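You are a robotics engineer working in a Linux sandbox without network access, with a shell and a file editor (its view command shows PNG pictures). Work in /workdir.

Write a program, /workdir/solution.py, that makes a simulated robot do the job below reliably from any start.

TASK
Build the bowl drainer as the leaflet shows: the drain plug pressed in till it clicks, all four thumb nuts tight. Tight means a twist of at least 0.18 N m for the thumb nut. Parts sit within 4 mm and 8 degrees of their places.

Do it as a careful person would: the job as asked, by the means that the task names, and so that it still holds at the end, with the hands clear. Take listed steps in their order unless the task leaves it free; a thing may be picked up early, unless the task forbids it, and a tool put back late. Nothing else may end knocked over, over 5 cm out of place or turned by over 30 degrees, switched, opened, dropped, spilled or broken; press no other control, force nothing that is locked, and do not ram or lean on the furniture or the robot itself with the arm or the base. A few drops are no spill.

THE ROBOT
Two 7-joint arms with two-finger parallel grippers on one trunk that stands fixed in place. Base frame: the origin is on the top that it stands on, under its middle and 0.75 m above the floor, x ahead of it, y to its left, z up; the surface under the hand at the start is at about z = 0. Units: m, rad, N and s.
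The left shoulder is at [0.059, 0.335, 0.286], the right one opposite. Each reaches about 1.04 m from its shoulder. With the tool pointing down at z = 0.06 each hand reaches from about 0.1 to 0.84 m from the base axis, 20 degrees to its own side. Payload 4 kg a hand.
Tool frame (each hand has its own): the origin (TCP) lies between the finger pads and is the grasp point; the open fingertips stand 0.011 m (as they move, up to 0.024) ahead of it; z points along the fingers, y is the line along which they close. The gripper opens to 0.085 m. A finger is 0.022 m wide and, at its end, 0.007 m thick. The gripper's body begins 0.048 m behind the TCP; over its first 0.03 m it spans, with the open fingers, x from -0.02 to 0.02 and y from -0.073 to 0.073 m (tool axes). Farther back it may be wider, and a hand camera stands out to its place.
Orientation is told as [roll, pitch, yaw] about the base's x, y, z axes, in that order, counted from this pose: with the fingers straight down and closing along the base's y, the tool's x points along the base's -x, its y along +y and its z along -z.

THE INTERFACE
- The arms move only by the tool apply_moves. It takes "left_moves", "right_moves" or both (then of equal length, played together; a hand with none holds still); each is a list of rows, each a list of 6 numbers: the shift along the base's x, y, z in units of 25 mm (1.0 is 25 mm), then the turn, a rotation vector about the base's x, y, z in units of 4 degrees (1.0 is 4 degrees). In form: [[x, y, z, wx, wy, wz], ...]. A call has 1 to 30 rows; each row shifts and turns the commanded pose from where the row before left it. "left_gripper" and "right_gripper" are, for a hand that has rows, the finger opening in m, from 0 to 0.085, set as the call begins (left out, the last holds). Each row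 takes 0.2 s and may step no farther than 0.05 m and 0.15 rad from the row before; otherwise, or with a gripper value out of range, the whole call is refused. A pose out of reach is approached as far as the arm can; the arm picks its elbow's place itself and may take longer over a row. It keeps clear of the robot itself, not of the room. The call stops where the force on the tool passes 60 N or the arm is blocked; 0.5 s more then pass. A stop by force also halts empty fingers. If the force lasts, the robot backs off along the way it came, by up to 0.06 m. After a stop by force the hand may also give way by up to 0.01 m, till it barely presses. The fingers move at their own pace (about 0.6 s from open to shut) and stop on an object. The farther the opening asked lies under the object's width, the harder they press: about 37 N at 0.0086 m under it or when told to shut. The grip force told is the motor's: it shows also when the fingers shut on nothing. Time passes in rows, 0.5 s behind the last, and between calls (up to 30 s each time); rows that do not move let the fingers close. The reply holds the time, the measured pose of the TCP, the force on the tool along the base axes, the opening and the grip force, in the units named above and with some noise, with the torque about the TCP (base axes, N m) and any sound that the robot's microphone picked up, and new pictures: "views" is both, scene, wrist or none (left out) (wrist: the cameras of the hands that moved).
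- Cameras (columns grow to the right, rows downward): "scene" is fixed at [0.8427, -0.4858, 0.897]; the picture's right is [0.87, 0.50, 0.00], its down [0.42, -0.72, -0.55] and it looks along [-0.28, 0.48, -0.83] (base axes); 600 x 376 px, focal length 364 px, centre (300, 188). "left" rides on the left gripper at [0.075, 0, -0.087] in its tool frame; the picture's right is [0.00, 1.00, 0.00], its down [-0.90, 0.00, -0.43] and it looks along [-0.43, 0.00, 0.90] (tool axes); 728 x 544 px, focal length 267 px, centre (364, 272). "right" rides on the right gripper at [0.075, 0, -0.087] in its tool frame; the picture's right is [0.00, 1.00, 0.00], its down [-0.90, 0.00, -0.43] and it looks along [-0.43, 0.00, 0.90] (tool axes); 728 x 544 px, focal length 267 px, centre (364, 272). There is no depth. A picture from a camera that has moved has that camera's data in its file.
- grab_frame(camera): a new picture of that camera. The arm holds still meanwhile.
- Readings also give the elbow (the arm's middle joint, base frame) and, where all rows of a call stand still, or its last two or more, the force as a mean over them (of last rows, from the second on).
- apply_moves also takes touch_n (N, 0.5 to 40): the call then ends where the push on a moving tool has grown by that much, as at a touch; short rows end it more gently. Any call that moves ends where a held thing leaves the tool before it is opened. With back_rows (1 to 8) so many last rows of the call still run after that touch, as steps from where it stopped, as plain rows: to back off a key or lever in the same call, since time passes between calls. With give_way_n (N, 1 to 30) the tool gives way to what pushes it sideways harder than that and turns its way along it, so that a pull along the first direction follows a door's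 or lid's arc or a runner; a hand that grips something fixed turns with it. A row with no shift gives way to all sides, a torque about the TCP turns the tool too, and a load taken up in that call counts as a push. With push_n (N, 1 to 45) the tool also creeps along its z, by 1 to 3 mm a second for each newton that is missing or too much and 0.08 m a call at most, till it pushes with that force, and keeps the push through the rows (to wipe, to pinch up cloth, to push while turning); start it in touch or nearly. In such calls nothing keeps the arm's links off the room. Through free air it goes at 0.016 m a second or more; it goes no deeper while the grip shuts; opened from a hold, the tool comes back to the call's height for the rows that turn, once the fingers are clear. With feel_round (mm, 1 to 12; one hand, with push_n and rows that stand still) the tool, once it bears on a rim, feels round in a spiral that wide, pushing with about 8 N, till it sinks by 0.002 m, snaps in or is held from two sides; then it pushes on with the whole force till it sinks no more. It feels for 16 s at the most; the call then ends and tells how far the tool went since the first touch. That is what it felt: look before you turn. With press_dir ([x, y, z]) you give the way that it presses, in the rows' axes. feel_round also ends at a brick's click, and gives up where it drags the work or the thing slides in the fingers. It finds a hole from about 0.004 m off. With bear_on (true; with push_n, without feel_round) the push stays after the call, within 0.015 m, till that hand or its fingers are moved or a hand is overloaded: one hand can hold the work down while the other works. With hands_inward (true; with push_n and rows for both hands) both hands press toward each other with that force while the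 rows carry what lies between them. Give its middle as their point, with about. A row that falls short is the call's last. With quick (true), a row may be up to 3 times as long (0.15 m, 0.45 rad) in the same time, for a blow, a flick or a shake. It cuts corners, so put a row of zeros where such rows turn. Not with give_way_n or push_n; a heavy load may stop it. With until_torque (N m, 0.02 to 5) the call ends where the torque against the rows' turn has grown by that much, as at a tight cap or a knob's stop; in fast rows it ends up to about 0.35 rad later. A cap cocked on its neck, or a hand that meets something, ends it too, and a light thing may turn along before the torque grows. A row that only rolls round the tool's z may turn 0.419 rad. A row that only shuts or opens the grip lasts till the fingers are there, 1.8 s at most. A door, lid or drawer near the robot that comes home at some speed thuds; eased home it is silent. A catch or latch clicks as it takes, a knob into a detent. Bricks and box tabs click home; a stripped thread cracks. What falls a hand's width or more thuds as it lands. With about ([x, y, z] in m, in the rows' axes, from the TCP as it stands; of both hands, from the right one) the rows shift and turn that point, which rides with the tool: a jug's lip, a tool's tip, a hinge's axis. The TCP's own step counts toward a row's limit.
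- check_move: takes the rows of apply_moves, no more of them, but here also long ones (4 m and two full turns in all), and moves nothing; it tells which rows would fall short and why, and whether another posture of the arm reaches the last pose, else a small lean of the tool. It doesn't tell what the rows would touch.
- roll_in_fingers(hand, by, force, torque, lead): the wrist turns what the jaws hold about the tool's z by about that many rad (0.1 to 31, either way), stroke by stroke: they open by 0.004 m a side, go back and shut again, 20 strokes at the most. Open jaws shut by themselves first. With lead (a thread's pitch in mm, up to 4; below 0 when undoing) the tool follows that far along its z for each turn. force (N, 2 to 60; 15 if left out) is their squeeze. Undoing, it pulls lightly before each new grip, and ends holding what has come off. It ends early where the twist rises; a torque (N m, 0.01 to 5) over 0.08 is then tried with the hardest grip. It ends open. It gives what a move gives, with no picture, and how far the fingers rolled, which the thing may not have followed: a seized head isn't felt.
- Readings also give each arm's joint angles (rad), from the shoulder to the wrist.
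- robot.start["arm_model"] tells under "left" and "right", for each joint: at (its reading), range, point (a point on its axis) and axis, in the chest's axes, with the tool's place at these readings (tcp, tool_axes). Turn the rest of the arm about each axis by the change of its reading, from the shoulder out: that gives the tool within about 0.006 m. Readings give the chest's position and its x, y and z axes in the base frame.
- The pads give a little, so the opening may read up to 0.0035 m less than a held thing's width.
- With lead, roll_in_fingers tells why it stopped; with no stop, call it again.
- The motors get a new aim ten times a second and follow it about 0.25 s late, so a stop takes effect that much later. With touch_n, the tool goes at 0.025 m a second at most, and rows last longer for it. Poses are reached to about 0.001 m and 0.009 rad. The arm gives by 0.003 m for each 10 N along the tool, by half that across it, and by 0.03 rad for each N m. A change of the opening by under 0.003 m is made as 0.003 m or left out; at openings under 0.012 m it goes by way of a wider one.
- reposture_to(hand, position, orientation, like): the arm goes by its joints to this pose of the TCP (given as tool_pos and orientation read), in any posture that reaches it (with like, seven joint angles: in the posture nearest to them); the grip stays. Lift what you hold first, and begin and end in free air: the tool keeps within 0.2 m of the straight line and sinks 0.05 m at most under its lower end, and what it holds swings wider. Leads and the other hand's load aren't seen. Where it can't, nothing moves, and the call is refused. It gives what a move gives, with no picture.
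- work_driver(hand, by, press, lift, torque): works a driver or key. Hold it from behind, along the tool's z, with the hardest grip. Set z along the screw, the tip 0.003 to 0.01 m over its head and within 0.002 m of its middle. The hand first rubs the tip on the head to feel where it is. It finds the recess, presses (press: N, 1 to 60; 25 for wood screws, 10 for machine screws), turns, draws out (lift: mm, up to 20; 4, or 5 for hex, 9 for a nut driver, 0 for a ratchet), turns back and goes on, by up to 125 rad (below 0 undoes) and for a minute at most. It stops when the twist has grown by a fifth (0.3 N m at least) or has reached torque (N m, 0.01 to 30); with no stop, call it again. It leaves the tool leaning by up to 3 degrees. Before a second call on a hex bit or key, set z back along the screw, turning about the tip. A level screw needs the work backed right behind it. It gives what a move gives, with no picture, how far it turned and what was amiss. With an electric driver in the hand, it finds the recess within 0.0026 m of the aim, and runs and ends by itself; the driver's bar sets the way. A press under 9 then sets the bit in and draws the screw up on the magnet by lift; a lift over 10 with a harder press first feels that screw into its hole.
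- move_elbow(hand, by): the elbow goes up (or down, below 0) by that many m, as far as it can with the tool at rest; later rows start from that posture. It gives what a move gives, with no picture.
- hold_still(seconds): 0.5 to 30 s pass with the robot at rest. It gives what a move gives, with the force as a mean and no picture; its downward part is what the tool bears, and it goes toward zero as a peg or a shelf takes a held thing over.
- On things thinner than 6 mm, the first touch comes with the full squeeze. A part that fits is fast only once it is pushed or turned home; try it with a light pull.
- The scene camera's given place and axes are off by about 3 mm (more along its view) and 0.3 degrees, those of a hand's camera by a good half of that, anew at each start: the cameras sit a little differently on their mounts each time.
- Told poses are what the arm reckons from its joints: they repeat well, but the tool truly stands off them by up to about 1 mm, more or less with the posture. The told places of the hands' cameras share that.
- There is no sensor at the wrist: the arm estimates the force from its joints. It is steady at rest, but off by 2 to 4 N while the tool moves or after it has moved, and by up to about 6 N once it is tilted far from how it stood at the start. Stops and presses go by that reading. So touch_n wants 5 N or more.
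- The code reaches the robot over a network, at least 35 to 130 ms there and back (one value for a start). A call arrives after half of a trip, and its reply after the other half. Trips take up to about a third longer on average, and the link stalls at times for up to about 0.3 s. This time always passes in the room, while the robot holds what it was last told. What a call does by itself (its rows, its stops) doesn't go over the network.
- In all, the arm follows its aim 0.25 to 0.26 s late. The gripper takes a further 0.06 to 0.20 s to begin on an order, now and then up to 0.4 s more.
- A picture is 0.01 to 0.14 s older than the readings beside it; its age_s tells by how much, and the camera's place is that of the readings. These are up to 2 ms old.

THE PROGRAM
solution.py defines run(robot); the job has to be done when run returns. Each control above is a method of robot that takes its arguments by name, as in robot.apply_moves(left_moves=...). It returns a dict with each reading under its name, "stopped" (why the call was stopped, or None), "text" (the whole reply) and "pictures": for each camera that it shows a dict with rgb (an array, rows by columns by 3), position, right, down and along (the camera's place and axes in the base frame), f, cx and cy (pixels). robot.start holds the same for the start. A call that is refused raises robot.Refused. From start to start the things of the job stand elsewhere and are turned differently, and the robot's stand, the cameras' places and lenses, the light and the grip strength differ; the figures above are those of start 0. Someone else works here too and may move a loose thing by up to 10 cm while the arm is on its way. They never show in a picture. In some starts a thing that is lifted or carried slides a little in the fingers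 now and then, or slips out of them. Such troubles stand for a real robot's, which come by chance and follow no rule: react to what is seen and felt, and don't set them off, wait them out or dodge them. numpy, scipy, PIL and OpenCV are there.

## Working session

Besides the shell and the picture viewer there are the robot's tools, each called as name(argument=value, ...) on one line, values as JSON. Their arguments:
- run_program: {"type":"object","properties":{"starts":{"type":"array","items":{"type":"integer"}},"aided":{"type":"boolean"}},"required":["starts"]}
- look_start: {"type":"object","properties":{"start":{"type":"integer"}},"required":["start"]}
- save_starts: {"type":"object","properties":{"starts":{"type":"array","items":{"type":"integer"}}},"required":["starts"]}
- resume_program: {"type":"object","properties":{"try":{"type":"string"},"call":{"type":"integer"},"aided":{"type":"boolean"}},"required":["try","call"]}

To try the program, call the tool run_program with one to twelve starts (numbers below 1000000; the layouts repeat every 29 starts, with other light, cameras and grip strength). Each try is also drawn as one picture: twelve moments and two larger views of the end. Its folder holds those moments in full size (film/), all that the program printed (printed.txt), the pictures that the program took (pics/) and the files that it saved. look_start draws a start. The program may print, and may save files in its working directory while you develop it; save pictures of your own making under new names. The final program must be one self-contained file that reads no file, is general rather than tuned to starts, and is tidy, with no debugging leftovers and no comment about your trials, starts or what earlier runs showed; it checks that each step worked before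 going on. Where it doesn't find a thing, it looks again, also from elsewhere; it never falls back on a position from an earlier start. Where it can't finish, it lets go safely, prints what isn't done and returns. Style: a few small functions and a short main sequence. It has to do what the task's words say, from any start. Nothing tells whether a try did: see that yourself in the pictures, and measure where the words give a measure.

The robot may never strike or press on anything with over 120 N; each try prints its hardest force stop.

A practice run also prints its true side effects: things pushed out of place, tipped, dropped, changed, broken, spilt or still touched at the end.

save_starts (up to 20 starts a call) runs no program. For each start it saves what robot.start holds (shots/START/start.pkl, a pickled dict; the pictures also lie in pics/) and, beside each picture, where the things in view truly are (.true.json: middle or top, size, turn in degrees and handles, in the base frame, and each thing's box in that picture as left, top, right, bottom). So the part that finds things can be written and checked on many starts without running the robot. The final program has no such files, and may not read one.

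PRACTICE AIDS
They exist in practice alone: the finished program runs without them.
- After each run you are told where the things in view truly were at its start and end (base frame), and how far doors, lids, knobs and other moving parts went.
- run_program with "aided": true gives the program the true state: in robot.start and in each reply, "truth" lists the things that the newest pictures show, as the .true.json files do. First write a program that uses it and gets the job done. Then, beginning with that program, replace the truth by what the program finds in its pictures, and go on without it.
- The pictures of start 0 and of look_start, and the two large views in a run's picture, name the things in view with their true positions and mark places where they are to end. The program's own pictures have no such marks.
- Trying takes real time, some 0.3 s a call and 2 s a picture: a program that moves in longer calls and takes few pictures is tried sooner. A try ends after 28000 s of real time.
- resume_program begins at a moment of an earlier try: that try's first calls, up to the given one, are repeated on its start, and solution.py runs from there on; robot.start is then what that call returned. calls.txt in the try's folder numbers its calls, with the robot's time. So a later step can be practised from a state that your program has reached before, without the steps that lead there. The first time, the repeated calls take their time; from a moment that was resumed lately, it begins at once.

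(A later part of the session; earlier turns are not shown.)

```bash
cd /workdir && cat src/h_world.py src/f_kinds.py
```

```text
# ---------------------------------------------------------------- the bench and what lies on it

MAT_SHAPE = mat()
LEAFLET = Shape().solid([(x, y, z) for x in (-222, 222) for y, z in ((-12, 0), (142, 272), (168, 272), (240, 0))], DARK).done(10)
LEAFLET_TOP = [(x, 0.152, 0.264) for x in np.linspace(-0.21, 0.21, 15)]
DRAWINGS = [(-155, 48, 55, 50), (-25, 55, 80, 65), (125, 50, 130, 68), (-152, 128, 80, 40), (-50, 125, 65, 40), (50, 130, 60, 50),
            (150, 128, 60, 45), (-155, 218, 80, 40), (-50, 218, 85, 45), (50, 220, 80, 45), (152, 220, 60, 45), (-98, 290, 210, 20)]


class Thing:
    """A part of the kit: where it is (None if that is not known), the pictures of it there, and its seat on the tray."""

    def __init__(self, kind):
        self.kind, self.shape, self.views = kind, kind.shape, []
        self.place = self.seat = self.lost_at = None

    @property
    def middle(self):
        return carry(self.place, self.shape.middle)

    def lose(self, near):
        self.place, self.seat, self.lost_at, self.views = None, None, near * [1, 1, 0], []


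def distance(shape, place, other, where):
    """About how far two placed shapes are apart, if they are near each other."""
    least = 0.05
    for solid, body, frame in ((shape, other, inverse(place) @ where), (other, shape, inverse(where) @ place)):
        points = carry(frame, body.probes)
        points = points[((points > solid.low - 0.02) & (points < solid.high + 0.02)).all(1)]
        if len(points):
            least = min(least, solid.clearance(points).min())
    return least


def best_views(shape, place, views):
    """Those three of the pictures that show a placed shape best."""
    middle, shares = carry(place, shape.middle), {view: view.shows(shape, place) for view in views}
    return sorted((view for view in views if shares[view] > 0.35),
                  key=lambda view: np.linalg.norm(view.frame[:3, 3] - middle) / view.focal / shares[view])[:3]


class Bench:
    """The mat, the leaflet behind it and the parts of the kit, as far as they have been seen."""

    def __init__(self):
        self.things = [Thing(kind) for kind, count in KIT.items() for _ in range(count)]
        self.tray, self.mat, self.leaflet = self.things[0], None, None

    def bodies(self, *but):
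        return [(thing.shape, thing.place) for thing in self.things if thing.place is not None and thing not in but]

    def obstacles(self, *but):
        return self.bodies(*but) + ([] if self.leaflet is None else [(LEAFLET, self.leaflet)])

    def missing(self, kind):
        return [thing for thing in self.things if thing.kind is kind and thing.place is None]

    def loose(self, kind):
        return [thing for thing in self.things if thing.kind is kind and thing.place is not None and thing.seat is None]

    def empty_seats(self, kind, seats):
        taken = [thing.seat for thing in self.things if thing.kind is kind and thing.seat is not None]
        return [seat for seat in seats if all(apart(seat, other) > MM for other in taken)]

    def move_tray(self, place):
        self.tray.place = place
        for thing in self.things:
            if thing.seat is not None:
                thing.place = place @ thing.seat

    def floor(self, points):
        """The height of the mat or the table under these points."""
        return MAT * (np.abs(carry(inverse(self.mat), points)[..., :2]) < MAT_SHAPE.high[:2]).all(-1)

    def on_table(self, points):
        """Whether a part could lie at these points: on the table, before or beside the leaflet."""
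        x, y, _ = np.moveaxis(carry(inverse(self.leaflet), points), -1, 0)
        return (carry(inverse(self.mat), points)[..., 1] > -0.215) & ((y < 0) | (np.abs(x) > 0.22))

    def grounded(self, shape, place, others=()):
        """The pose, raised or lowered till the shape touches what is under it."""
        points = carry(place, shape.probes)
        under = self.floor(points)
        for other, where in others:
            under = np.maximum(under, other.top_under(points, where))
        return shifted(place, UP * (under - points[:, 2]).max())

    def settled(self, shape, place, others=()):
        """The pose into which the shape would tip from this one."""
        def height(trial):
            return carry(trial, shape.middle)[2]
        place, step = self.grounded(shape, place, others), np.radians(6)
        for _ in range(12):
            best = min((self.grounded(shape, turned(place, rot(UP * k * np.pi / 2) @ self.mat[:3, 0] * step,
                                                    carry(place, shape.middle)), others) for k in range(4)), key=height)
            place, step = (best, step) if height(best) < height(place) - 0.02 * MM else (place, step / 3)
            if step < 0.01:
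                break
        return place

    def clearance(self, bodies, but=()):
        """The least distance of these placed shapes from the leaflet and the parts."""
        least = 0.05
        for (shape, place), (other, where) in itertools.product(bodies, self.obstacles(*but)):
            if np.linalg.norm(carry(place, shape.middle) - carry(where, other.middle)) < shape.radius + other.radius + 0.01:
                least = min(least, distance(shape, place, other, where))
        return least

    def headroom(self, bodies):
        """The least height of these placed shapes over the mat or the table."""
        points = np.vstack([carry(place, shape.corners) for shape, place in bodies])
        edge = np.max([self.floor(points + side * self.mat[:3, k] * 2 * MM) for k in (0, 1) for side in (-1, 1)], 0)
        return (points[:, 2] - edge).min()

    def roofed(self, bodies, but):
        """Whether something stands over these placed shapes, so that they cannot come straight down."""
        points = np.vstack([carry(place, shape.probes) for shape, place in bodies])
        return any((shape.top_under(points, place, 4 * MM) > points[:, 2] + 0.01).any()
                   for shape, place in self.bodies(*but) if place[2, 3] > 0.05)

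    def crowding(self, hold, place, but):
        """How little room the hand has at a hold on a part in this place; infinite where it has none."""
        tool = place @ hold.tool
        ahead = tool[:3, 2] * (finger_tip(hold.width) - finger_tip(hold.opening))
        hand = [(gripper(round(hold.opening / MM)), shifted(tool, ahead)), (WRIST, tool)]
        below = self.headroom(hand) / MM
        beside = self.clearance(hand, but) / MM if below > 0.3 and not self.roofed(hand, but) else -np.inf
        return max(0, 2 - below) + max(0, 4 - beside) ** 2 / 5 if beside > -3 else np.inf

    def clear_height(self, arm, tool):
        """The height at which the hand and its load are over everything at a pose."""
        margin = 18 * MM
        points = np.vstack([carry(place, shape.probes[::2]) for shape, place in arm.bodies(at_height(tool, 0))])
        height = MAT + margin - points[:, 2].min()
        for shape, place in self.obstacles():
            corners = carry(place, shape.corners)
            low, high = corners.min(0) - 1.5 * margin, corners.max(0) + 1.5 * margin
            near = points[((points[:, :2] > low[:2]) & (points[:, :2] < high[:2])).all(1) & (points[:, 2] + height < high[2])]
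            if len(near):
                height = max(height, (np.minimum(shape.top_under(near, place, margin), high[2]) - near[:, 2]).max())
        return height

    def detour(self, start, goal, shoulder):
        """The points by which to go to a goal with little of the way over the tray, behind it or at arm's length."""
        first, last = carry(inverse(self.tray.place), [start, goal])
        near, far = 0.23 * np.sign([first[0], last[0]])
        posts = [(x, y, first[2]) for x, y in ((near, -0.15), (last[0], -0.15), (far, -0.15), (far, last[1]))]

        def cost(route):
            way = np.vstack([np.linspace(a, b, 30) for a, b in zip((first, *route), (*route, last))])
            remote = np.linalg.norm((np.abs(carry(self.tray.place, way)) - np.abs(shoulder))[:, :2], axis=1) > 0.69
            risk = 1 + 5 * ((np.abs(way[:, 0]) < 0.19) & (way[:, 1] > -0.115)) + 2 * remote
            return np.linalg.norm(np.diff(way[:, :2], axis=0), axis=1) @ risk[1:] + 0.01 * len(route)
        route = min((route for count in range(4) for route in itertools.combinations(posts, count)), key=cost)
        return [carry(self.tray.place, post) for post in route]

    def free_spots(self, shape):
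        """Places on the mat that have room round them, the roomiest near its middle first."""
        grid = carry(self.mat, [(x, y, 0) for x in np.arange(-0.36, 0.37, 0.02) for y in np.arange(-0.12, 0.13, 0.02)])
        room = np.min([other.clearance(carry(inverse(where), grid + UP * 0.012)) for other, where in self.obstacles()], 0)
        worth = np.minimum(room - shape.radius, 0.05) - 0.08 * np.linalg.norm(grid - self.mat[:3, 3], axis=1)
        spots = []
        for k in np.argsort(-worth):
            if room[k] > min(shape.radius, 0.03) and all(np.linalg.norm(grid[k] - spot) > 0.05 for spot in spots):
                spots.append(grid[k])
        return spots

    def find_mat(self, views):
        """Finds the mat; its y axis points to the leaflet, on the robot's side."""
        guesses = Evidence(views, [], flat(0.55), (0.9, 1.2), 4 * MM).candidates(MAT_SHAPE, np.eye(4), np.pi, 3)
        place, quality = max((fit(MAT_SHAPE, guess, views, spread((8, 8, 0), (0, 0, 1))) for _, guess in guesses), key=quality_of)
        if quality > 0.4:
            self.mat = place @ flat(yaw=np.pi * (place[:3, 1] @ place[:3, 3] > 0))

    def find_leaflet(self, views):
        """Finds the leaflet, which leans behind the mat, by the lay-out of its drawings."""
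        x, y = np.meshgrid(np.arange(-450, 451, 5), np.arange(5, 306, 5))
        pattern = sum((np.abs(x - a) <= w / 2) & (np.abs(y - b) <= h / 2) for a, b, w, h in DRAWINGS)[:, 48:-48].astype(np.float32)
        sheet, fits = np.dstack([x, y, 0 * x]) @ rot(X * np.pi / 3).T * MM, []
        for back, yaw in itertools.product(np.arange(0.165, 0.25, 0.007), np.radians(np.arange(-12, 13, 3))):
            frame, ink = self.mat @ flat(0, back, 0, yaw), 0
            for view in views:
                pixels = view.project(carry(frame, sheet))[0]
                grey, free = np.log(view.sample(pixels)[..., 0] + 10), view.pick(view.free, pixels).astype(np.float32)
                ink += free * np.clip(cv2.blur(grey * free, (15, 15)) / (cv2.blur(free, (15, 15)) + 0.01) - grey, -0.2, 0.2)
            score = cv2.matchTemplate(ink, pattern - cv2.blur(pattern, (15, 15)), cv2.TM_CCOEFF_NORMED)[0]
            fits.append((frame @ flat((score.argmax() - 48) * 5 * MM), score.max()))
        self.leaflet = max(fits, key=quality_of)[0]

    def measure(self, thing, guess, views):
        """The best fit of a loose part near a guess: lying level in some way, or tipped over an edge."""
        kind, shape, others, views = thing.kind, thing.shape, self.bodies(thing), best_views(thing.shape, guess, views)
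        if not views:
            return guess, 0.0
        props = [body for body in others if distance(shape, guess, *body) < 6 * MM]
        turn = min(np.degrees(4 * MM / shape.radius), 12)

        def level_fit(start):
            start = self.grounded(shape, start, [body for body in props if body[0] is TRAY.shape])
            place, quality = fit(shape, start, views, spread((4, 4, 0.4), (0.3, 0.3, turn)), others)
            return place, quality - kind.oddness(place)

        def or_tipped(level, *starts):
            fits, tried = [level], [level[0]]
            if kind is not TRAY and (props or self.at_edge(shape, level[0])):
                for start in [*starts] + [self.settled(shape, shifted(level[0], side * 6 * MM * self.mat[:3, k]), props)
                                          for k in (0, 1) for side in (-1, 1)]:
                    if all(twist(start, other) > 0.07 or abs(start[2, 3] - other[2, 3]) > 3 * MM for other in tried):
                        tried.append(start)
                        place, quality = fit(shape, start, views, spread((4, 4, 1.5), turn), others)
                        floating = min(apart(place, self.grounded(shape, place, under)) for under in (props, []))
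                        fits.append((place, quality - kind.oddness(place) - 0.01 - 10 * max(0, floating - 2 * MM)))
                        if twist(place, kind.levelled(place)) < 0.15:
                            fits.append(level_fit(kind.levelled(place)))
            return max(fits, key=quality_of)

        def backing(fitted):
            shown = [sum(view.edges(shape, place, others).weight.sum() for view in views + thing.views) for place, _ in (fitted, first)]
            earlier = [fit(shape, fitted[0], [view], spread(2, 3), others)[1] - kind.oddness(fitted[0]) for view in thing.views]
            return (np.mean([fitted[1]] + earlier) - 0.55) * (shown[0] + 1) / (shown[1] + 1) + 0.01 * (fitted is first)

        first = or_tipped(level_fit(kind.levelled(guess)), guess)
        rivals = [first] + [level_fit(start) for start in kind.lookalikes(first[0]) if first[1] > 0.2]
        close = [rival for rival in rivals if rival[1] > max(map(quality_of, rivals)) - 0.12]
        best = max(close, key=backing) if len(close) > 1 else close[0]
        return first if best is first else or_tipped(best)

    def measure_tray(self, guess, views, doubt, load=()):
        """The best fit of the tray near a guess, with the fitted parts riding on it."""
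        riders = [(thing.shape, guess @ thing.seat) for thing in self.things if thing.seat is not None]
        return fit(TRAY.shape, guess, views, spread((doubt, doubt, 0.6), (0.15, 0.15, 0.3 * doubt)), [*riders, *load])

    def at_edge(self, shape, place):
        """Whether the mat's edge runs under the shape or close by it."""
        points = carry(place, shape.corners)
        return np.ptp([self.floor(points + side * 3 * MM * self.mat[:3, k]) for k in (0, 1) for side in (-1, 1)]) > 0

    def find(self, kind, views, frame, size, least):
        """Looks in a patch of the bench for the parts of this kind whose place is not known."""
        missing, shape = self.missing(kind), kind.shape
        if not missing:
            return
        evidence, guesses, fits = Evidence([view.suited_to(shape) for view in views], self.bodies(), frame, size), [], []
        for rest in kind.rests:
            turn = 2 * np.pi / (kind.repeats if abs(rest[2, 2]) > 0.999 else 1)
            for rank, (score, guess) in enumerate(evidence.candidates(shape, rest, turn, len(missing) + 8, self.on_table)):
                overlaps = self.clearance([(shape, guess)], [self.tray]) < -2 * MM
                guesses.append((score - 0.12 * overlaps - 0.02 * (rank // len(missing)), guess))
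        guesses.sort(key=lambda guess: -guess[0])
        for score, guess in guesses:
            known = any(quality > 0.7 and np.linalg.norm(carry(guess, shape.middle) - carry(place, shape.middle)) < 0.012 for place, quality in fits)
            if not known and score > 0.55 * guesses[0][0] and len(fits) < 2 * (len(missing) + len(kind.rests)) + 3:
                fits.append(self.measure(missing[0], guess, views))
        log("find", kind.name, [(round(float(q), 2), (carry(p, kind.shape.middle) / MM).round().astype(int).tolist(), round(np.degrees(angle(p[:3, 2], UP)))) for (p, q) in fits if q > 0.3])
        for place, quality in sorted(fits, key=quality_of, reverse=True):
            if missing and quality > least and self.clearance([(shape, place)]) > -2.5 * MM:
                thing = missing.pop()
                thing.place, thing.views = place, best_views(shape, place, views)

    def find_near(self, kind, views, spot, least):
        self.find(kind, views, flat(*spot), np.full(2, 0.24 + 2 * kind.shape.radius), least)


# ---------------------------------------------------------------- the kinds of parts

X, Y = np.eye(3)[:2]
MAT = 6 * MM
Hold = collections.namedtuple("Hold", "tool width opening cost")


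def holds(centre, closing, width, opening, leans, depths, cost=0.0):
    """Tool poses on an upright part (mm): leaning about the closing line, the tips so far past a point."""
    for lean, depth, side in itertools.product(sorted({*leans, *(-np.array(leans))}), depths, (1, -1)):
        ahead = rot(closing * np.radians(lean)) @ unit(closing * closing[2] - UP)
        origin = np.array(centre) * MM + ahead * (depth * MM - finger_tip(width * MM))
        tool = pose(origin, np.column_stack([np.cross(side * closing, ahead), side * closing, ahead]))
        foot_hidden = max(0.0, 0.3 - angle((tool @ CAMERA)[:3, 3], UP)) * 10
        yield Hold(tool, width * MM, opening * MM, cost + foot_hidden + abs(abs(lean) - leans[0]) / 20 + (depths[0] - depth) / 4)


class Kind:
    """A kind of part: its shape, how often that repeats round its axis, how it can lie and how it can be held.

    entry is how deep it goes into its seat, halfway how it is laid down where one move cannot set it upright.
    """

    def __init__(self, name, shape, repeats, leans, entry=0, fitting=(), righting=(), halfway=90, roll=0.0):
        self.name, self.shape, self.repeats, self.entry = name, shape, repeats, entry * MM
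        self.twins = [flat(yaw=2 * np.pi * k / repeats) for k in range(repeats)]
        self.holds = self.distinct(itertools.chain(*fitting))
        self.all_holds = self.holds + self.distinct(itertools.chain(*righting))
        *self.rests, self.halfway = (self.lying(lean, roll) for lean in (*leans, halfway))

    def lying(self, lean, roll):
        """The pose on the mat, over the origin, in which the part's axis leans by so many degrees."""
        turn = pose(rotation=rot(Y * np.radians(lean)) @ rot(UP * roll))
        x, y, _ = carry(turn, self.shape.middle)
        return shifted(turn, (-x, -y, MAT - carry(turn, self.shape.corners)[:, 2].min()))

    def distinct(self, ways):
        kept = []
        for hold in ways:
            if all(hold.opening != other.opening or np.abs(self.twins @ hold.tool - other.tool).max((1, 2)).min() > 1e-6 for other in kept):
                kept.append(hold)
        return kept

    def levelled(self, place):
        """The nearest pose in which the part lies on level ground."""
        rest = min(self.rests, key=lambda rest: abs(rest[2, 2] - place[2, 2]))
        now = max((place[:3, :3] @ (rest @ twin)[2, :3] for twin in self.twins), key=lambda up: up[2])
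        return turned(place, unit(np.cross(now, UP)) * angle(now, UP), carry(place, self.shape.middle))

    def lookalikes(self, place):
        """Other ways of lying on the same spot that look much like this one."""
        if self in (LEG, HOLDER):
            return [place @ pose(UP * self.shape.solids[0][1][:, 2].max(), np.diag([1.0, -1.0, -1.0]))]
        x, y, _ = carry(place, self.shape.middle)
        if self is RAIL:
            return [flat(x, y, 0, np.arctan2(-place[0, 1], place[1, 1])) @ rest for rest in self.rests]
        ways = [(0, 0), (0, np.pi / 8), (-1, 0)] + [(-2, yaw) for yaw in np.arange(8) * np.pi / 4]
        return [flat(x, y, 0, yaw) @ self.rests[k] for k, yaw in ways] if self in (PLUG, NUT) else []

    def oddness(self, place):
        """How much better a fit has to be where the part is tipped, or lies on its side or on its head."""
        tipped, on_head = 0.03 * (twist(place, self.levelled(place)) > 0.04), {HOLDER: 0.13, NUT: 0.03}.get(self, 0.08)
        return tipped + (0.0 if self is LEG or place[2, 2] > 0.5 else 0.02 if place[2, 2] > -0.5 else on_head)


FLATS, PLATE, FACES = rot(UP * np.pi / 8) @ Y, unit(Y - X), rot(Y * 1.57) @ X
TRAY = Kind("drip tray", tray(), 1, [0])
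HOOP = Kind("wire hoop", hoop(), 2, [0, 94], 9,
            [holds((0, 0, 7.5), X, 13.9, 30, (0, 10, 20), (5, 3, 1)), holds((0, 0, 7.5), X, 13.9, 22, (0, 10), (5, 3), 1)],
            [holds((0, 0, 8), Y, 71.8, 85, (45, 30, 60), (1, -2, -4)), holds((0, 0, 7.3), FACES, 14.6, 28, (0, 25), (3, 0))], 94)
PLUG = Kind("drain plug", plug(), 8, [0, 93.6, 180], 8,
            [holds((0, 0, 15), Y, 28.6, 42, (0, 15, 30, 45, 60), (4, 2, -1))],
            [holds((0, 0, 15), Y, 28.6, 42, (90,), (4, 2)), holds((0, 0, 6.5), Y, 28.6, 42, (135,), (7.5, 5)),
             holds((0, 0, 10.4), FACES, 20.8, 34, (0, 22.5), (4,), 1)], 93.6)
HOLDER = Kind("spoon holder", holder(), 4, [0, 90, 180], 12,
              [holds((0, 0, 58), Y, 51.6, 70, (0, 10, 20), (10,))],
              [holds((0, 0, 58), Y, 51.6, 70, (45, 30, 60), (10,)), holds((0, 0, 35), Y, 51.6, 70, (45, 90, 135), (10,))])
DIVIDER = Kind("cross divider", divider(), 4, [0, 90], 67,
               [holds((12, 12, 75), PLATE, 3, 16, (0, 15), (5, 3))],
               [holds((13.5, 13.5, 55), PLATE, 3, 16, (45, 30, 60), (7, 4))])
LEG = Kind("rack leg", leg(), 4, [90], 24,
           [holds((0, 0, height), Y, 13, opening, (45, 35, 55), (-1, -3), cost)
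            for height, opening, cost in ((85, 30, 0), (100, 30, 0.5), (85, 20, 1.5), (105, 20, 2))],
           [holds((0, 0, height), Y, 13, 22, (90, 65, 115), (3, 0)) for height in (20, 60, 100)]
           + [holds((0, 0, 75), rot(UP * cant) @ Y, 15, 25, (90, 65, 115), (0, -2), 2) for cant in (-0.25, 0.25)])
SHELF = Kind("wire shelf", shelf(), 2, [0], 34,
             [holds((x, y, 7), X, 47, 62, (0, 10, 20), (5, 3.5, 2), (x + abs(y)) / 15) for x in (0, 22) for y in (0, -20, 20)])
RAIL = Kind("side rail", rail(), 2, [0, 90], 23,
            [holds((0, y, 6.5), X, 14.5, opening, (0, 15, 30), (4, 2, 0, -2), cost)
             for y, opening, cost in ((0, 30, 0), (25, 30, 1.7), (0, 22, 1.5), (25, 22, 3))],
            [holds((0, y, 6.5), rot(Y * cant) @ X, 16.5, 25, (0, 20), (3, 1, -1, -2), 1 + 5 * cant) for y in (0, -30, 30) for cant in (0.2, 0.36)]
            + [holds((0, y, 6.45), FACES, 12.9, 24, (0, 20), (-2.5,), abs(y) / 20) for y in (0, -30, 30)], 38)
RAIL.halfway = shifted(RAIL.halfway, UP * 5 * MM)  # let go on its edge with one finger on the mat, it tips onto its face
NUT = Kind("thumb nut", nut(), 8, [0, 40, 90, 180], 9,
           [holds(np.cross(line, UP) * aside + UP * 10, line, 25.2, opening, (0,), (4.5, 3, 1.5), cost)
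            for line, aside, opening, cost in ((FLATS, 0, 40, 0), (FLATS, 5, 33, 2), (Y, 5, 33, 2.5))],
           [holds((0, 0, 10), FLATS, 25.2, opening, (25, 45, 65, 90), (4, 1.5, -1), cost) for opening, cost in ((40, 0), (33, 1.5))]
           + [holds((0, 0, 4.5), FLATS, 25.2, 36, (135,), (4, 2.5)), holds((0, 0, 8), FACES, 16, 28, (0,), (4,), 1)], 90, np.pi / 8)
KIT = {TRAY: 1, SHELF: 1, HOLDER: 1, HOOP: 3, LEG: 4, RAIL: 2, NUT: 4, DIVIDER: 1, PLUG: 1}


def seats(spots, height):
    return [flat(x * MM, y * MM, height * MM) for x, y in spots]


LEAFLET_STEPS = [(HOOP, seats(RIBS, 6)), (PLUG, seats([DRAIN], 10)), (HOLDER, seats([POCKET], 6)),
                 (DIVIDER, seats([POCKET], 9)), (LEG, seats(SOCKETS, 6)), (SHELF, seats([(-35, 0)], 127.2)),
                 (RAIL, seats([(70, 0), (-140, 0)], 138.4)), (NUT, seats(SOCKETS, 151.3))]
```

```bash
cd /workdir && cat src/a_geom.py src/b_shape.py src/c_parts.py
```

```text
"""Builds the bowl drainer of the leaflet with two arms and their hand cameras."""
import collections
import contextlib
import copy
import functools
import itertools

import cv2
import numpy as np
from scipy.spatial import ConvexHull
from scipy.spatial.transform import Rotation

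MM = 1e-3
UP = np.array([0.0, 0.0, 1.0])


# ---------------------------------------------------------------- poses

def rot(vector):
    return cv2.Rodrigues(np.asarray(vector, float))[0]


def rotvec(matrix):
    return Rotation.from_matrix(matrix[:3, :3]).as_rotvec()


def pose(position=(0, 0, 0), rotation=None):
    frame = np.eye(4)
    frame[:3, 3] = position
    if rotation is not None:
        frame[:3, :3] = rotation
    return frame


def flat(x=0.0, y=0.0, z=0.0, yaw=0.0):
    return pose((x, y, z), rot(UP * yaw))


def inverse(frame):
    return pose(-frame[:3, :3].T @ frame[:3, 3], frame[:3, :3].T)


def carry(frame, points):
    return np.asarray(points, float) @ frame[:3, :3].T + frame[:3, 3]


def shifted(frame, shift):
    return pose(frame[:3, 3] + shift, frame[:3, :3])


def at_height(frame, height):
    return shifted(frame, UP * (height - frame[2, 3]))


def turned(frame, vector, about):
    """The frame, turned by a rotation vector about a point."""
    rotation = rot(vector)
    return pose(about + rotation @ (frame[:3, 3] - about), rotation @ frame[:3, :3])


def unit(vector):
    return vector / (np.linalg.norm(vector, axis=-1, keepdims=True) + 1e-12)


def angle(first, second):
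    return np.arccos(np.clip(unit(first) @ unit(second), -1, 1))


def heading(frame):
    return np.arctan2(frame[1, 0], frame[0, 0])


def apart(first, second):
    return np.linalg.norm(first[:3, 3] - second[:3, 3])


def twist(first, second):
    return np.linalg.norm(rotvec(first[:3, :3] @ second[:3, :3].T))


# ---------------------------------------------------------------- shapes (drawn in mm)

LIGHT, TEAL, DARK, HOLE, STEEL = range(5)


def rect(size_x, size_y, z, x=0.0, y=0.0):
    return [(x + a * size_x / 2, y + b * size_y / 2, z) for a, b in ((-1, -1), (1, -1), (1, 1), (-1, 1))]


def ring(diameter, z, x=0.0, y=0.0, sides=16):
    turns = np.arange(sides) * 2 * np.pi / sides
    return [(x + diameter / 2 * np.cos(a), y + diameter / 2 * np.sin(a), z) for a in turns]


def block(size_x, size_y, low, high, x=0.0, y=0.0):
    return rect(size_x, size_y, low, x, y) + rect(size_x, size_y, high, x, y)


class Shape:
    """Convex solids, with the edges that a camera can see on them."""

    def __init__(self):
        self.solids, self.edges = [], []

    def solid(self, corners, colour, edges=True):
        corners = np.array(corners, float) * MM
        hull = ConvexHull(corners)
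        _, first = np.unique(hull.equations.round(5) + 0.0, axis=0, return_index=True)
        self.solids.append((hull.equations[first], corners[hull.vertices], colour))
        for face, others in enumerate(hull.neighbors if edges else []):
            for k, other in enumerate(others):
                normals = hull.equations[[face, other], :3]
                if other > face and normals[0] @ normals[1] < 0.9999:
                    self.edges.append((*corners[np.delete(hull.simplices[face], k)], *normals, colour))
        return self

    def outline(self, corners, normal, colour):
        """A closed line on a face, counter-clockwise seen from outside."""
        corners, normal = np.array(corners, float) * MM, np.array(normal, float)
        for start, end in zip(corners, np.roll(corners, -1, 0)):
            self.edges.append((start, end, normal, normal, colour))
        return self

    def prism(self, corners, height, colour):
        """The edges of an upright prism whose counter-clockwise outline need not be convex."""
        corners = np.array(corners, float) * MM
        ends, rise = np.roll(corners, -1, 0), UP * height * MM
        sides = unit(np.cross(ends - corners, UP))
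        for start, end, side, before in zip(corners, ends, sides, np.roll(sides, 1, 0)):
            self.edges += [(start, end, side, -UP, colour), (start + rise, end + rise, side, UP, colour),
                           (start, start + rise, side, before, colour)]
        return self

    def bore(self, diameter, low, high, x=0.0, y=0.0):
        self.outline(ring(diameter, high, x, y, 12), UP, HOLE)
        return self.outline(ring(diameter, low, x, y, 12)[::-1], -UP, HOLE)

    def wire(self, path, diameter, across, colour):
        """A round wire along a path that lies square to the direction across."""
        path, across = np.array(path, float), np.array(across, float)
        for start, end in zip(path, path[1:]):
            other = np.cross(unit(end - start), across)
            spokes = [across * np.cos(a) + other * np.sin(a) for a in np.arange(12) * np.pi / 6]
            self.solid([p + s * diameter / 2 for p in (start, end) for s in spokes[::2]], colour, False)
            for k, spoke in enumerate(spokes):
                normals = unit(spoke + spokes[k - 1]), unit(spoke + spokes[(k + 1) % 12])
                ends = [(p + spoke * diameter * 0.505) * MM for p in (start, end)]
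                self.edges.append((*ends, *normals, colour))
        return self

    def done(self, spacing=2.5):
        """Spreads points along the edges."""
        starts, ends, left, right, colour = (np.array(column) for column in zip(*self.edges))
        lengths = np.linalg.norm(ends - starts, axis=1) / MM
        counts = np.ceil(lengths / spacing - 0.01).astype(int)
        edge = np.repeat(np.arange(len(counts)), counts)
        share = np.concatenate([(np.arange(n) + 0.5) / n for n in counts])
        self.points = starts[edge] + share[:, None] * (ends - starts)[edge]
        self.along, self.colour = unit(ends - starts)[edge], colour[edge]
        self.left, self.right = left[edge], right[edge]
        self.worth = (np.minimum(1, np.sqrt(20 / lengths)) * lengths / counts / spacing)[edge]
        self.sharp = (self.left * self.right).sum(1)
        self.sharp = (self.sharp < 0.8) | (self.sharp > 0.9999)
        self.corners = np.vstack([corners for _, corners, _ in self.solids])
        self.low, self.high = self.corners.min(0), self.corners.max(0)
        self.middle, self.walls = (self.low + self.high) / 2, self.solids
        cells = np.vstack([self.corners, self.points])
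        cells = cells[np.unique(np.round(cells / (1.5 * spacing * MM)), axis=0, return_index=True)[1]]
        self.probes = np.vstack([cells] + [(corners[::3] + corners.mean(0)) / 2 for _, corners, _ in self.solids])
        self.radius = np.linalg.norm(self.corners - self.middle, axis=1).max()
        self.planes = np.vstack([planes for planes, _, _ in self.solids]).astype(np.float32)
        self.firsts = np.cumsum([0] + [len(planes) for planes, _, _ in self.solids[:-1]])
        return self

    def crossings(self, points, rays, margin=-0.1 * MM):
        """How far along each ray it enters and leaves each solid (all in the shape's frame)."""
        height = self.planes[:, :3] @ points.T.astype(np.float32) + self.planes[:, 3:] - margin
        rate = self.planes[:, :3] @ rays.T.astype(np.float32) + 1e-9
        crossing = -height / rate
        return (np.maximum.reduceat(np.where(rate < 0, crossing, 0), self.firsts),
                np.minimum.reduceat(np.where(rate > 0, crossing, 1), self.firsts))

    def hides(self, points, eye):
        """Which of the points lie behind a solid, seen from the eye (both in the shape's frame)."""
        rays, offsets = unit(eye - points), self.middle - points
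        near = np.linalg.norm(offsets - (offsets * rays).sum(1, keepdims=True) * rays, axis=1) < self.radius
        hidden = np.zeros(len(points), bool)
        if near.any():
            enter, leave = self.crossings(points[near], rays[near])
            hidden[near] = (leave > np.maximum(enter, 0)).any(0)
        return hidden

    def top_under(self, points, place, margin=0.0):
        """The height of the placed shape's top at these points of the bench; 0 beside it."""
        enter, leave = self.crossings(carry(inverse(place), points * [1, 1, 0] + UP / 2), -place[2:3, :3], margin)
        return np.where(leave > enter, 0.5 - enter, 0).max(0)

    def clearance(self, points):
        """About how far each point (in the shape's frame) lies outside the solids."""
        height = self.planes[:, :3] @ points.T.astype(np.float32) + self.planes[:, 3:]
        return np.maximum.reduceat(height, self.firsts).min(0)


def finger_tip(gap):
    """How far the fingertips stand ahead of the tool's origin."""
    return np.sqrt(0.0575 ** 2 - (gap / 2 - 0.0055) ** 2) - 0.033


@functools.lru_cache(maxsize=None)
def gripper(gap):
    """The hand at an opening of so many mm, in the tool's frame."""
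    shape, half, tip = Shape(), gap / 2, finger_tip(gap * MM) / MM
    for side in (-1, 1):
        def plate(width, *outline):
            shape.solid([(x, side * (half + y), tip - z) for x in (-width / 2, width / 2) for y, z in outline], DARK)
        plate(22, (0, 0), (7, 0), (7, 38), (0, 38))
        plate(15, (7, 10), (12, 11), (14, 45), (7, 45))
        plate(27, (3, 40), (13, 38), (31, 51), (31, 62), (3, 52))
        plate(39, (2, 42), (13, 42), (20 - half, 77 + tip), (7 - half, 77 + tip))
        plate(27, (20, 52), (31, 52), (58 - 0.7 * half, 88 + tip), (44 - 0.7 * half, 88 + tip))
    shape.solid(block(30, 36, -70, -48), DARK).solid(ring(76, -62, sides=8) + ring(94, -95, sides=8), DARK)
    return shape.done(5)


def wrist():
    """The wrist and its camera, in the tool's frame."""
    return Shape().solid(ring(100, -95, sides=8) + ring(122, -130, sides=8) + ring(122, -350, sides=8), DARK).solid(
        block(66, 46, -125, -76, 62), DARK).done(8)


def finger_marks():
    """The bright strips and the dark holes on the open fingers, which show how the camera sits."""
    shape = Shape().solid(block(1, 1, -200, -199), DARK, False)
    for side in (-1, 1):
        strip = [(11, side * y, z) for y, z in ((44.11, -26.06), (44.11, 8.62), (49.56, 8.62), (49.56, -26.06))]
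        shape.outline(strip[::side], (1, 0, 0), HOLE)
        for y, z in ((29.56, -57.66), (23.96, -64.22)):
            shape.outline([(19.5, side * y + a, z + b) for a, b, _ in ring(2.23, 0, sides=12)], (1, 0, 0), HOLE)
    return shape.done(1.5)


SOCKETS = [(x, y) for x in (70, -140) for y in (64, -64)]
RIBS = [(-87, 0), (-35, 0), (17, 0)]
POCKET, DRAIN = (123, 35), (123, -45)


def tray():
    shape = Shape().solid(block(319, 169, 0, 6), LIGHT, False)
    for side in (-1, 1):
        shape.solid(block(320, 4, 0, 15.6, 0, side * 83), LIGHT).solid(block(4, 162, 0, 15.6, side * 158), LIGHT)
        shape.solid(block(59, 3.2, 6, 18, POCKET[0], POCKET[1] + side * 27.9), LIGHT)
        shape.solid(block(3.2, 52.6, 6, 18, POCKET[0] + side * 27.9, POCKET[1]), LIGHT)
    for spot in SOCKETS:
        shape.solid(block(24, 24, 6, 30, *spot), LIGHT).outline(rect(13.2, 13.2, 30, *spot), UP, HOLE)
    for spot in RIBS:
        shape.solid(rect(6, 28, 6, *spot) + rect(4.5, 27, 15, *spot), LIGHT)
    shape.solid(ring(30, 6, *DRAIN) + ring(30, 18, *DRAIN), LIGHT).outline(ring(20, 18, *DRAIN), UP, HOLE)
    shape.done().walls = shape.solids[1:]  # things may lie on its floor
    return shape


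def hoop():
    half = [(0, 30, 14.6)] + [(0, 14.6 + 15.4 * np.cos(a), 50.9 + 15.4 * np.sin(a)) for a in np.arange(4) * np.pi / 6]
    path = half + [(0, -y, z) for _, y, z in half[::-1]]
    return Shape().solid(block(13.8, 71.8, 0, 14.6), TEAL).wire(path, 3.6, (1, 0, 0), LIGHT).done()


def plug():
    return Shape().solid(ring(29, 8) + ring(27.4, 20.8), DARK).solid(ring(17, 0) + ring(18.8, 8), DARK).done()


def holder():
    return Shape().solid(block(51.6, 51.6, 0, 69.5), TEAL).outline(rect(45.8, 45.8, 69.5), UP, LIGHT).done()


def divider():
    shape, plate = Shape(), rect(52.8, 3, 0) + block(60.8, 3, 8, 65.5) + rect(24.3, 3, 83.7)
    for yaw in (-np.pi / 4, np.pi / 4):
        shape.solid(carry(flat(yaw=yaw), plate), LIGHT)
    return shape.done()


def leg():
    shape = Shape().solid(block(13.2, 13.2, 8.5, 119.8), LIGHT).solid(block(13, 13, 0, 8.5), LIGHT)
    return shape.wire([(0, 0, 119.8), (0, 0, 149)], 4.9, (1, 0, 0), STEEL).solid(ring(3, 149) + ring(3, 154), STEEL, False).done()


def shelf():
    shape = Shape()
    for y in (-64, 64):
        shape.solid(block(224.6, 15.2, 0, 11.3, 0, y), LIGHT).bore(7, 0, 11.3, 105, y).bore(7, 0, 11.3, -105, y)
    for x in np.arange(-4, 5) * 22:
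        shape.wire([(x, -56.4, 7), (x, 56.4, 7)], 2.9, (1, 0, 0), LIGHT)
    return shape.done(3)


def rail():
    return Shape().solid(block(14.5, 145, 0, 12.9), LIGHT).bore(7.4, 0, 12.9, 0, 64).bore(7.4, 0, 12.9, 0, -64).done()


def nut():
    star = [point for k in range(8) for point in carry(flat(yaw=k * np.pi / 4), [
        (12.6, -0.85, 3.8), (12.6, 0.85, 3.8), (10.55, 4.37, 3.8)])]
    shape = Shape().solid(ring(22.8, 3.8) + ring(22.8, 16), TEAL, False).prism(star, 12.2, TEAL)
    shape.solid(ring(14, 0) + ring(14, 3.8), TEAL).bore(6.4, 0, 16).done(2)
    shape.worth[shape.colour == HOLE] *= 3  # where the hole shows tells best how the nut lies
    return shape


def mat():
    return Shape().solid(block(880, 320, 0, 6), DARK).done(6)
```

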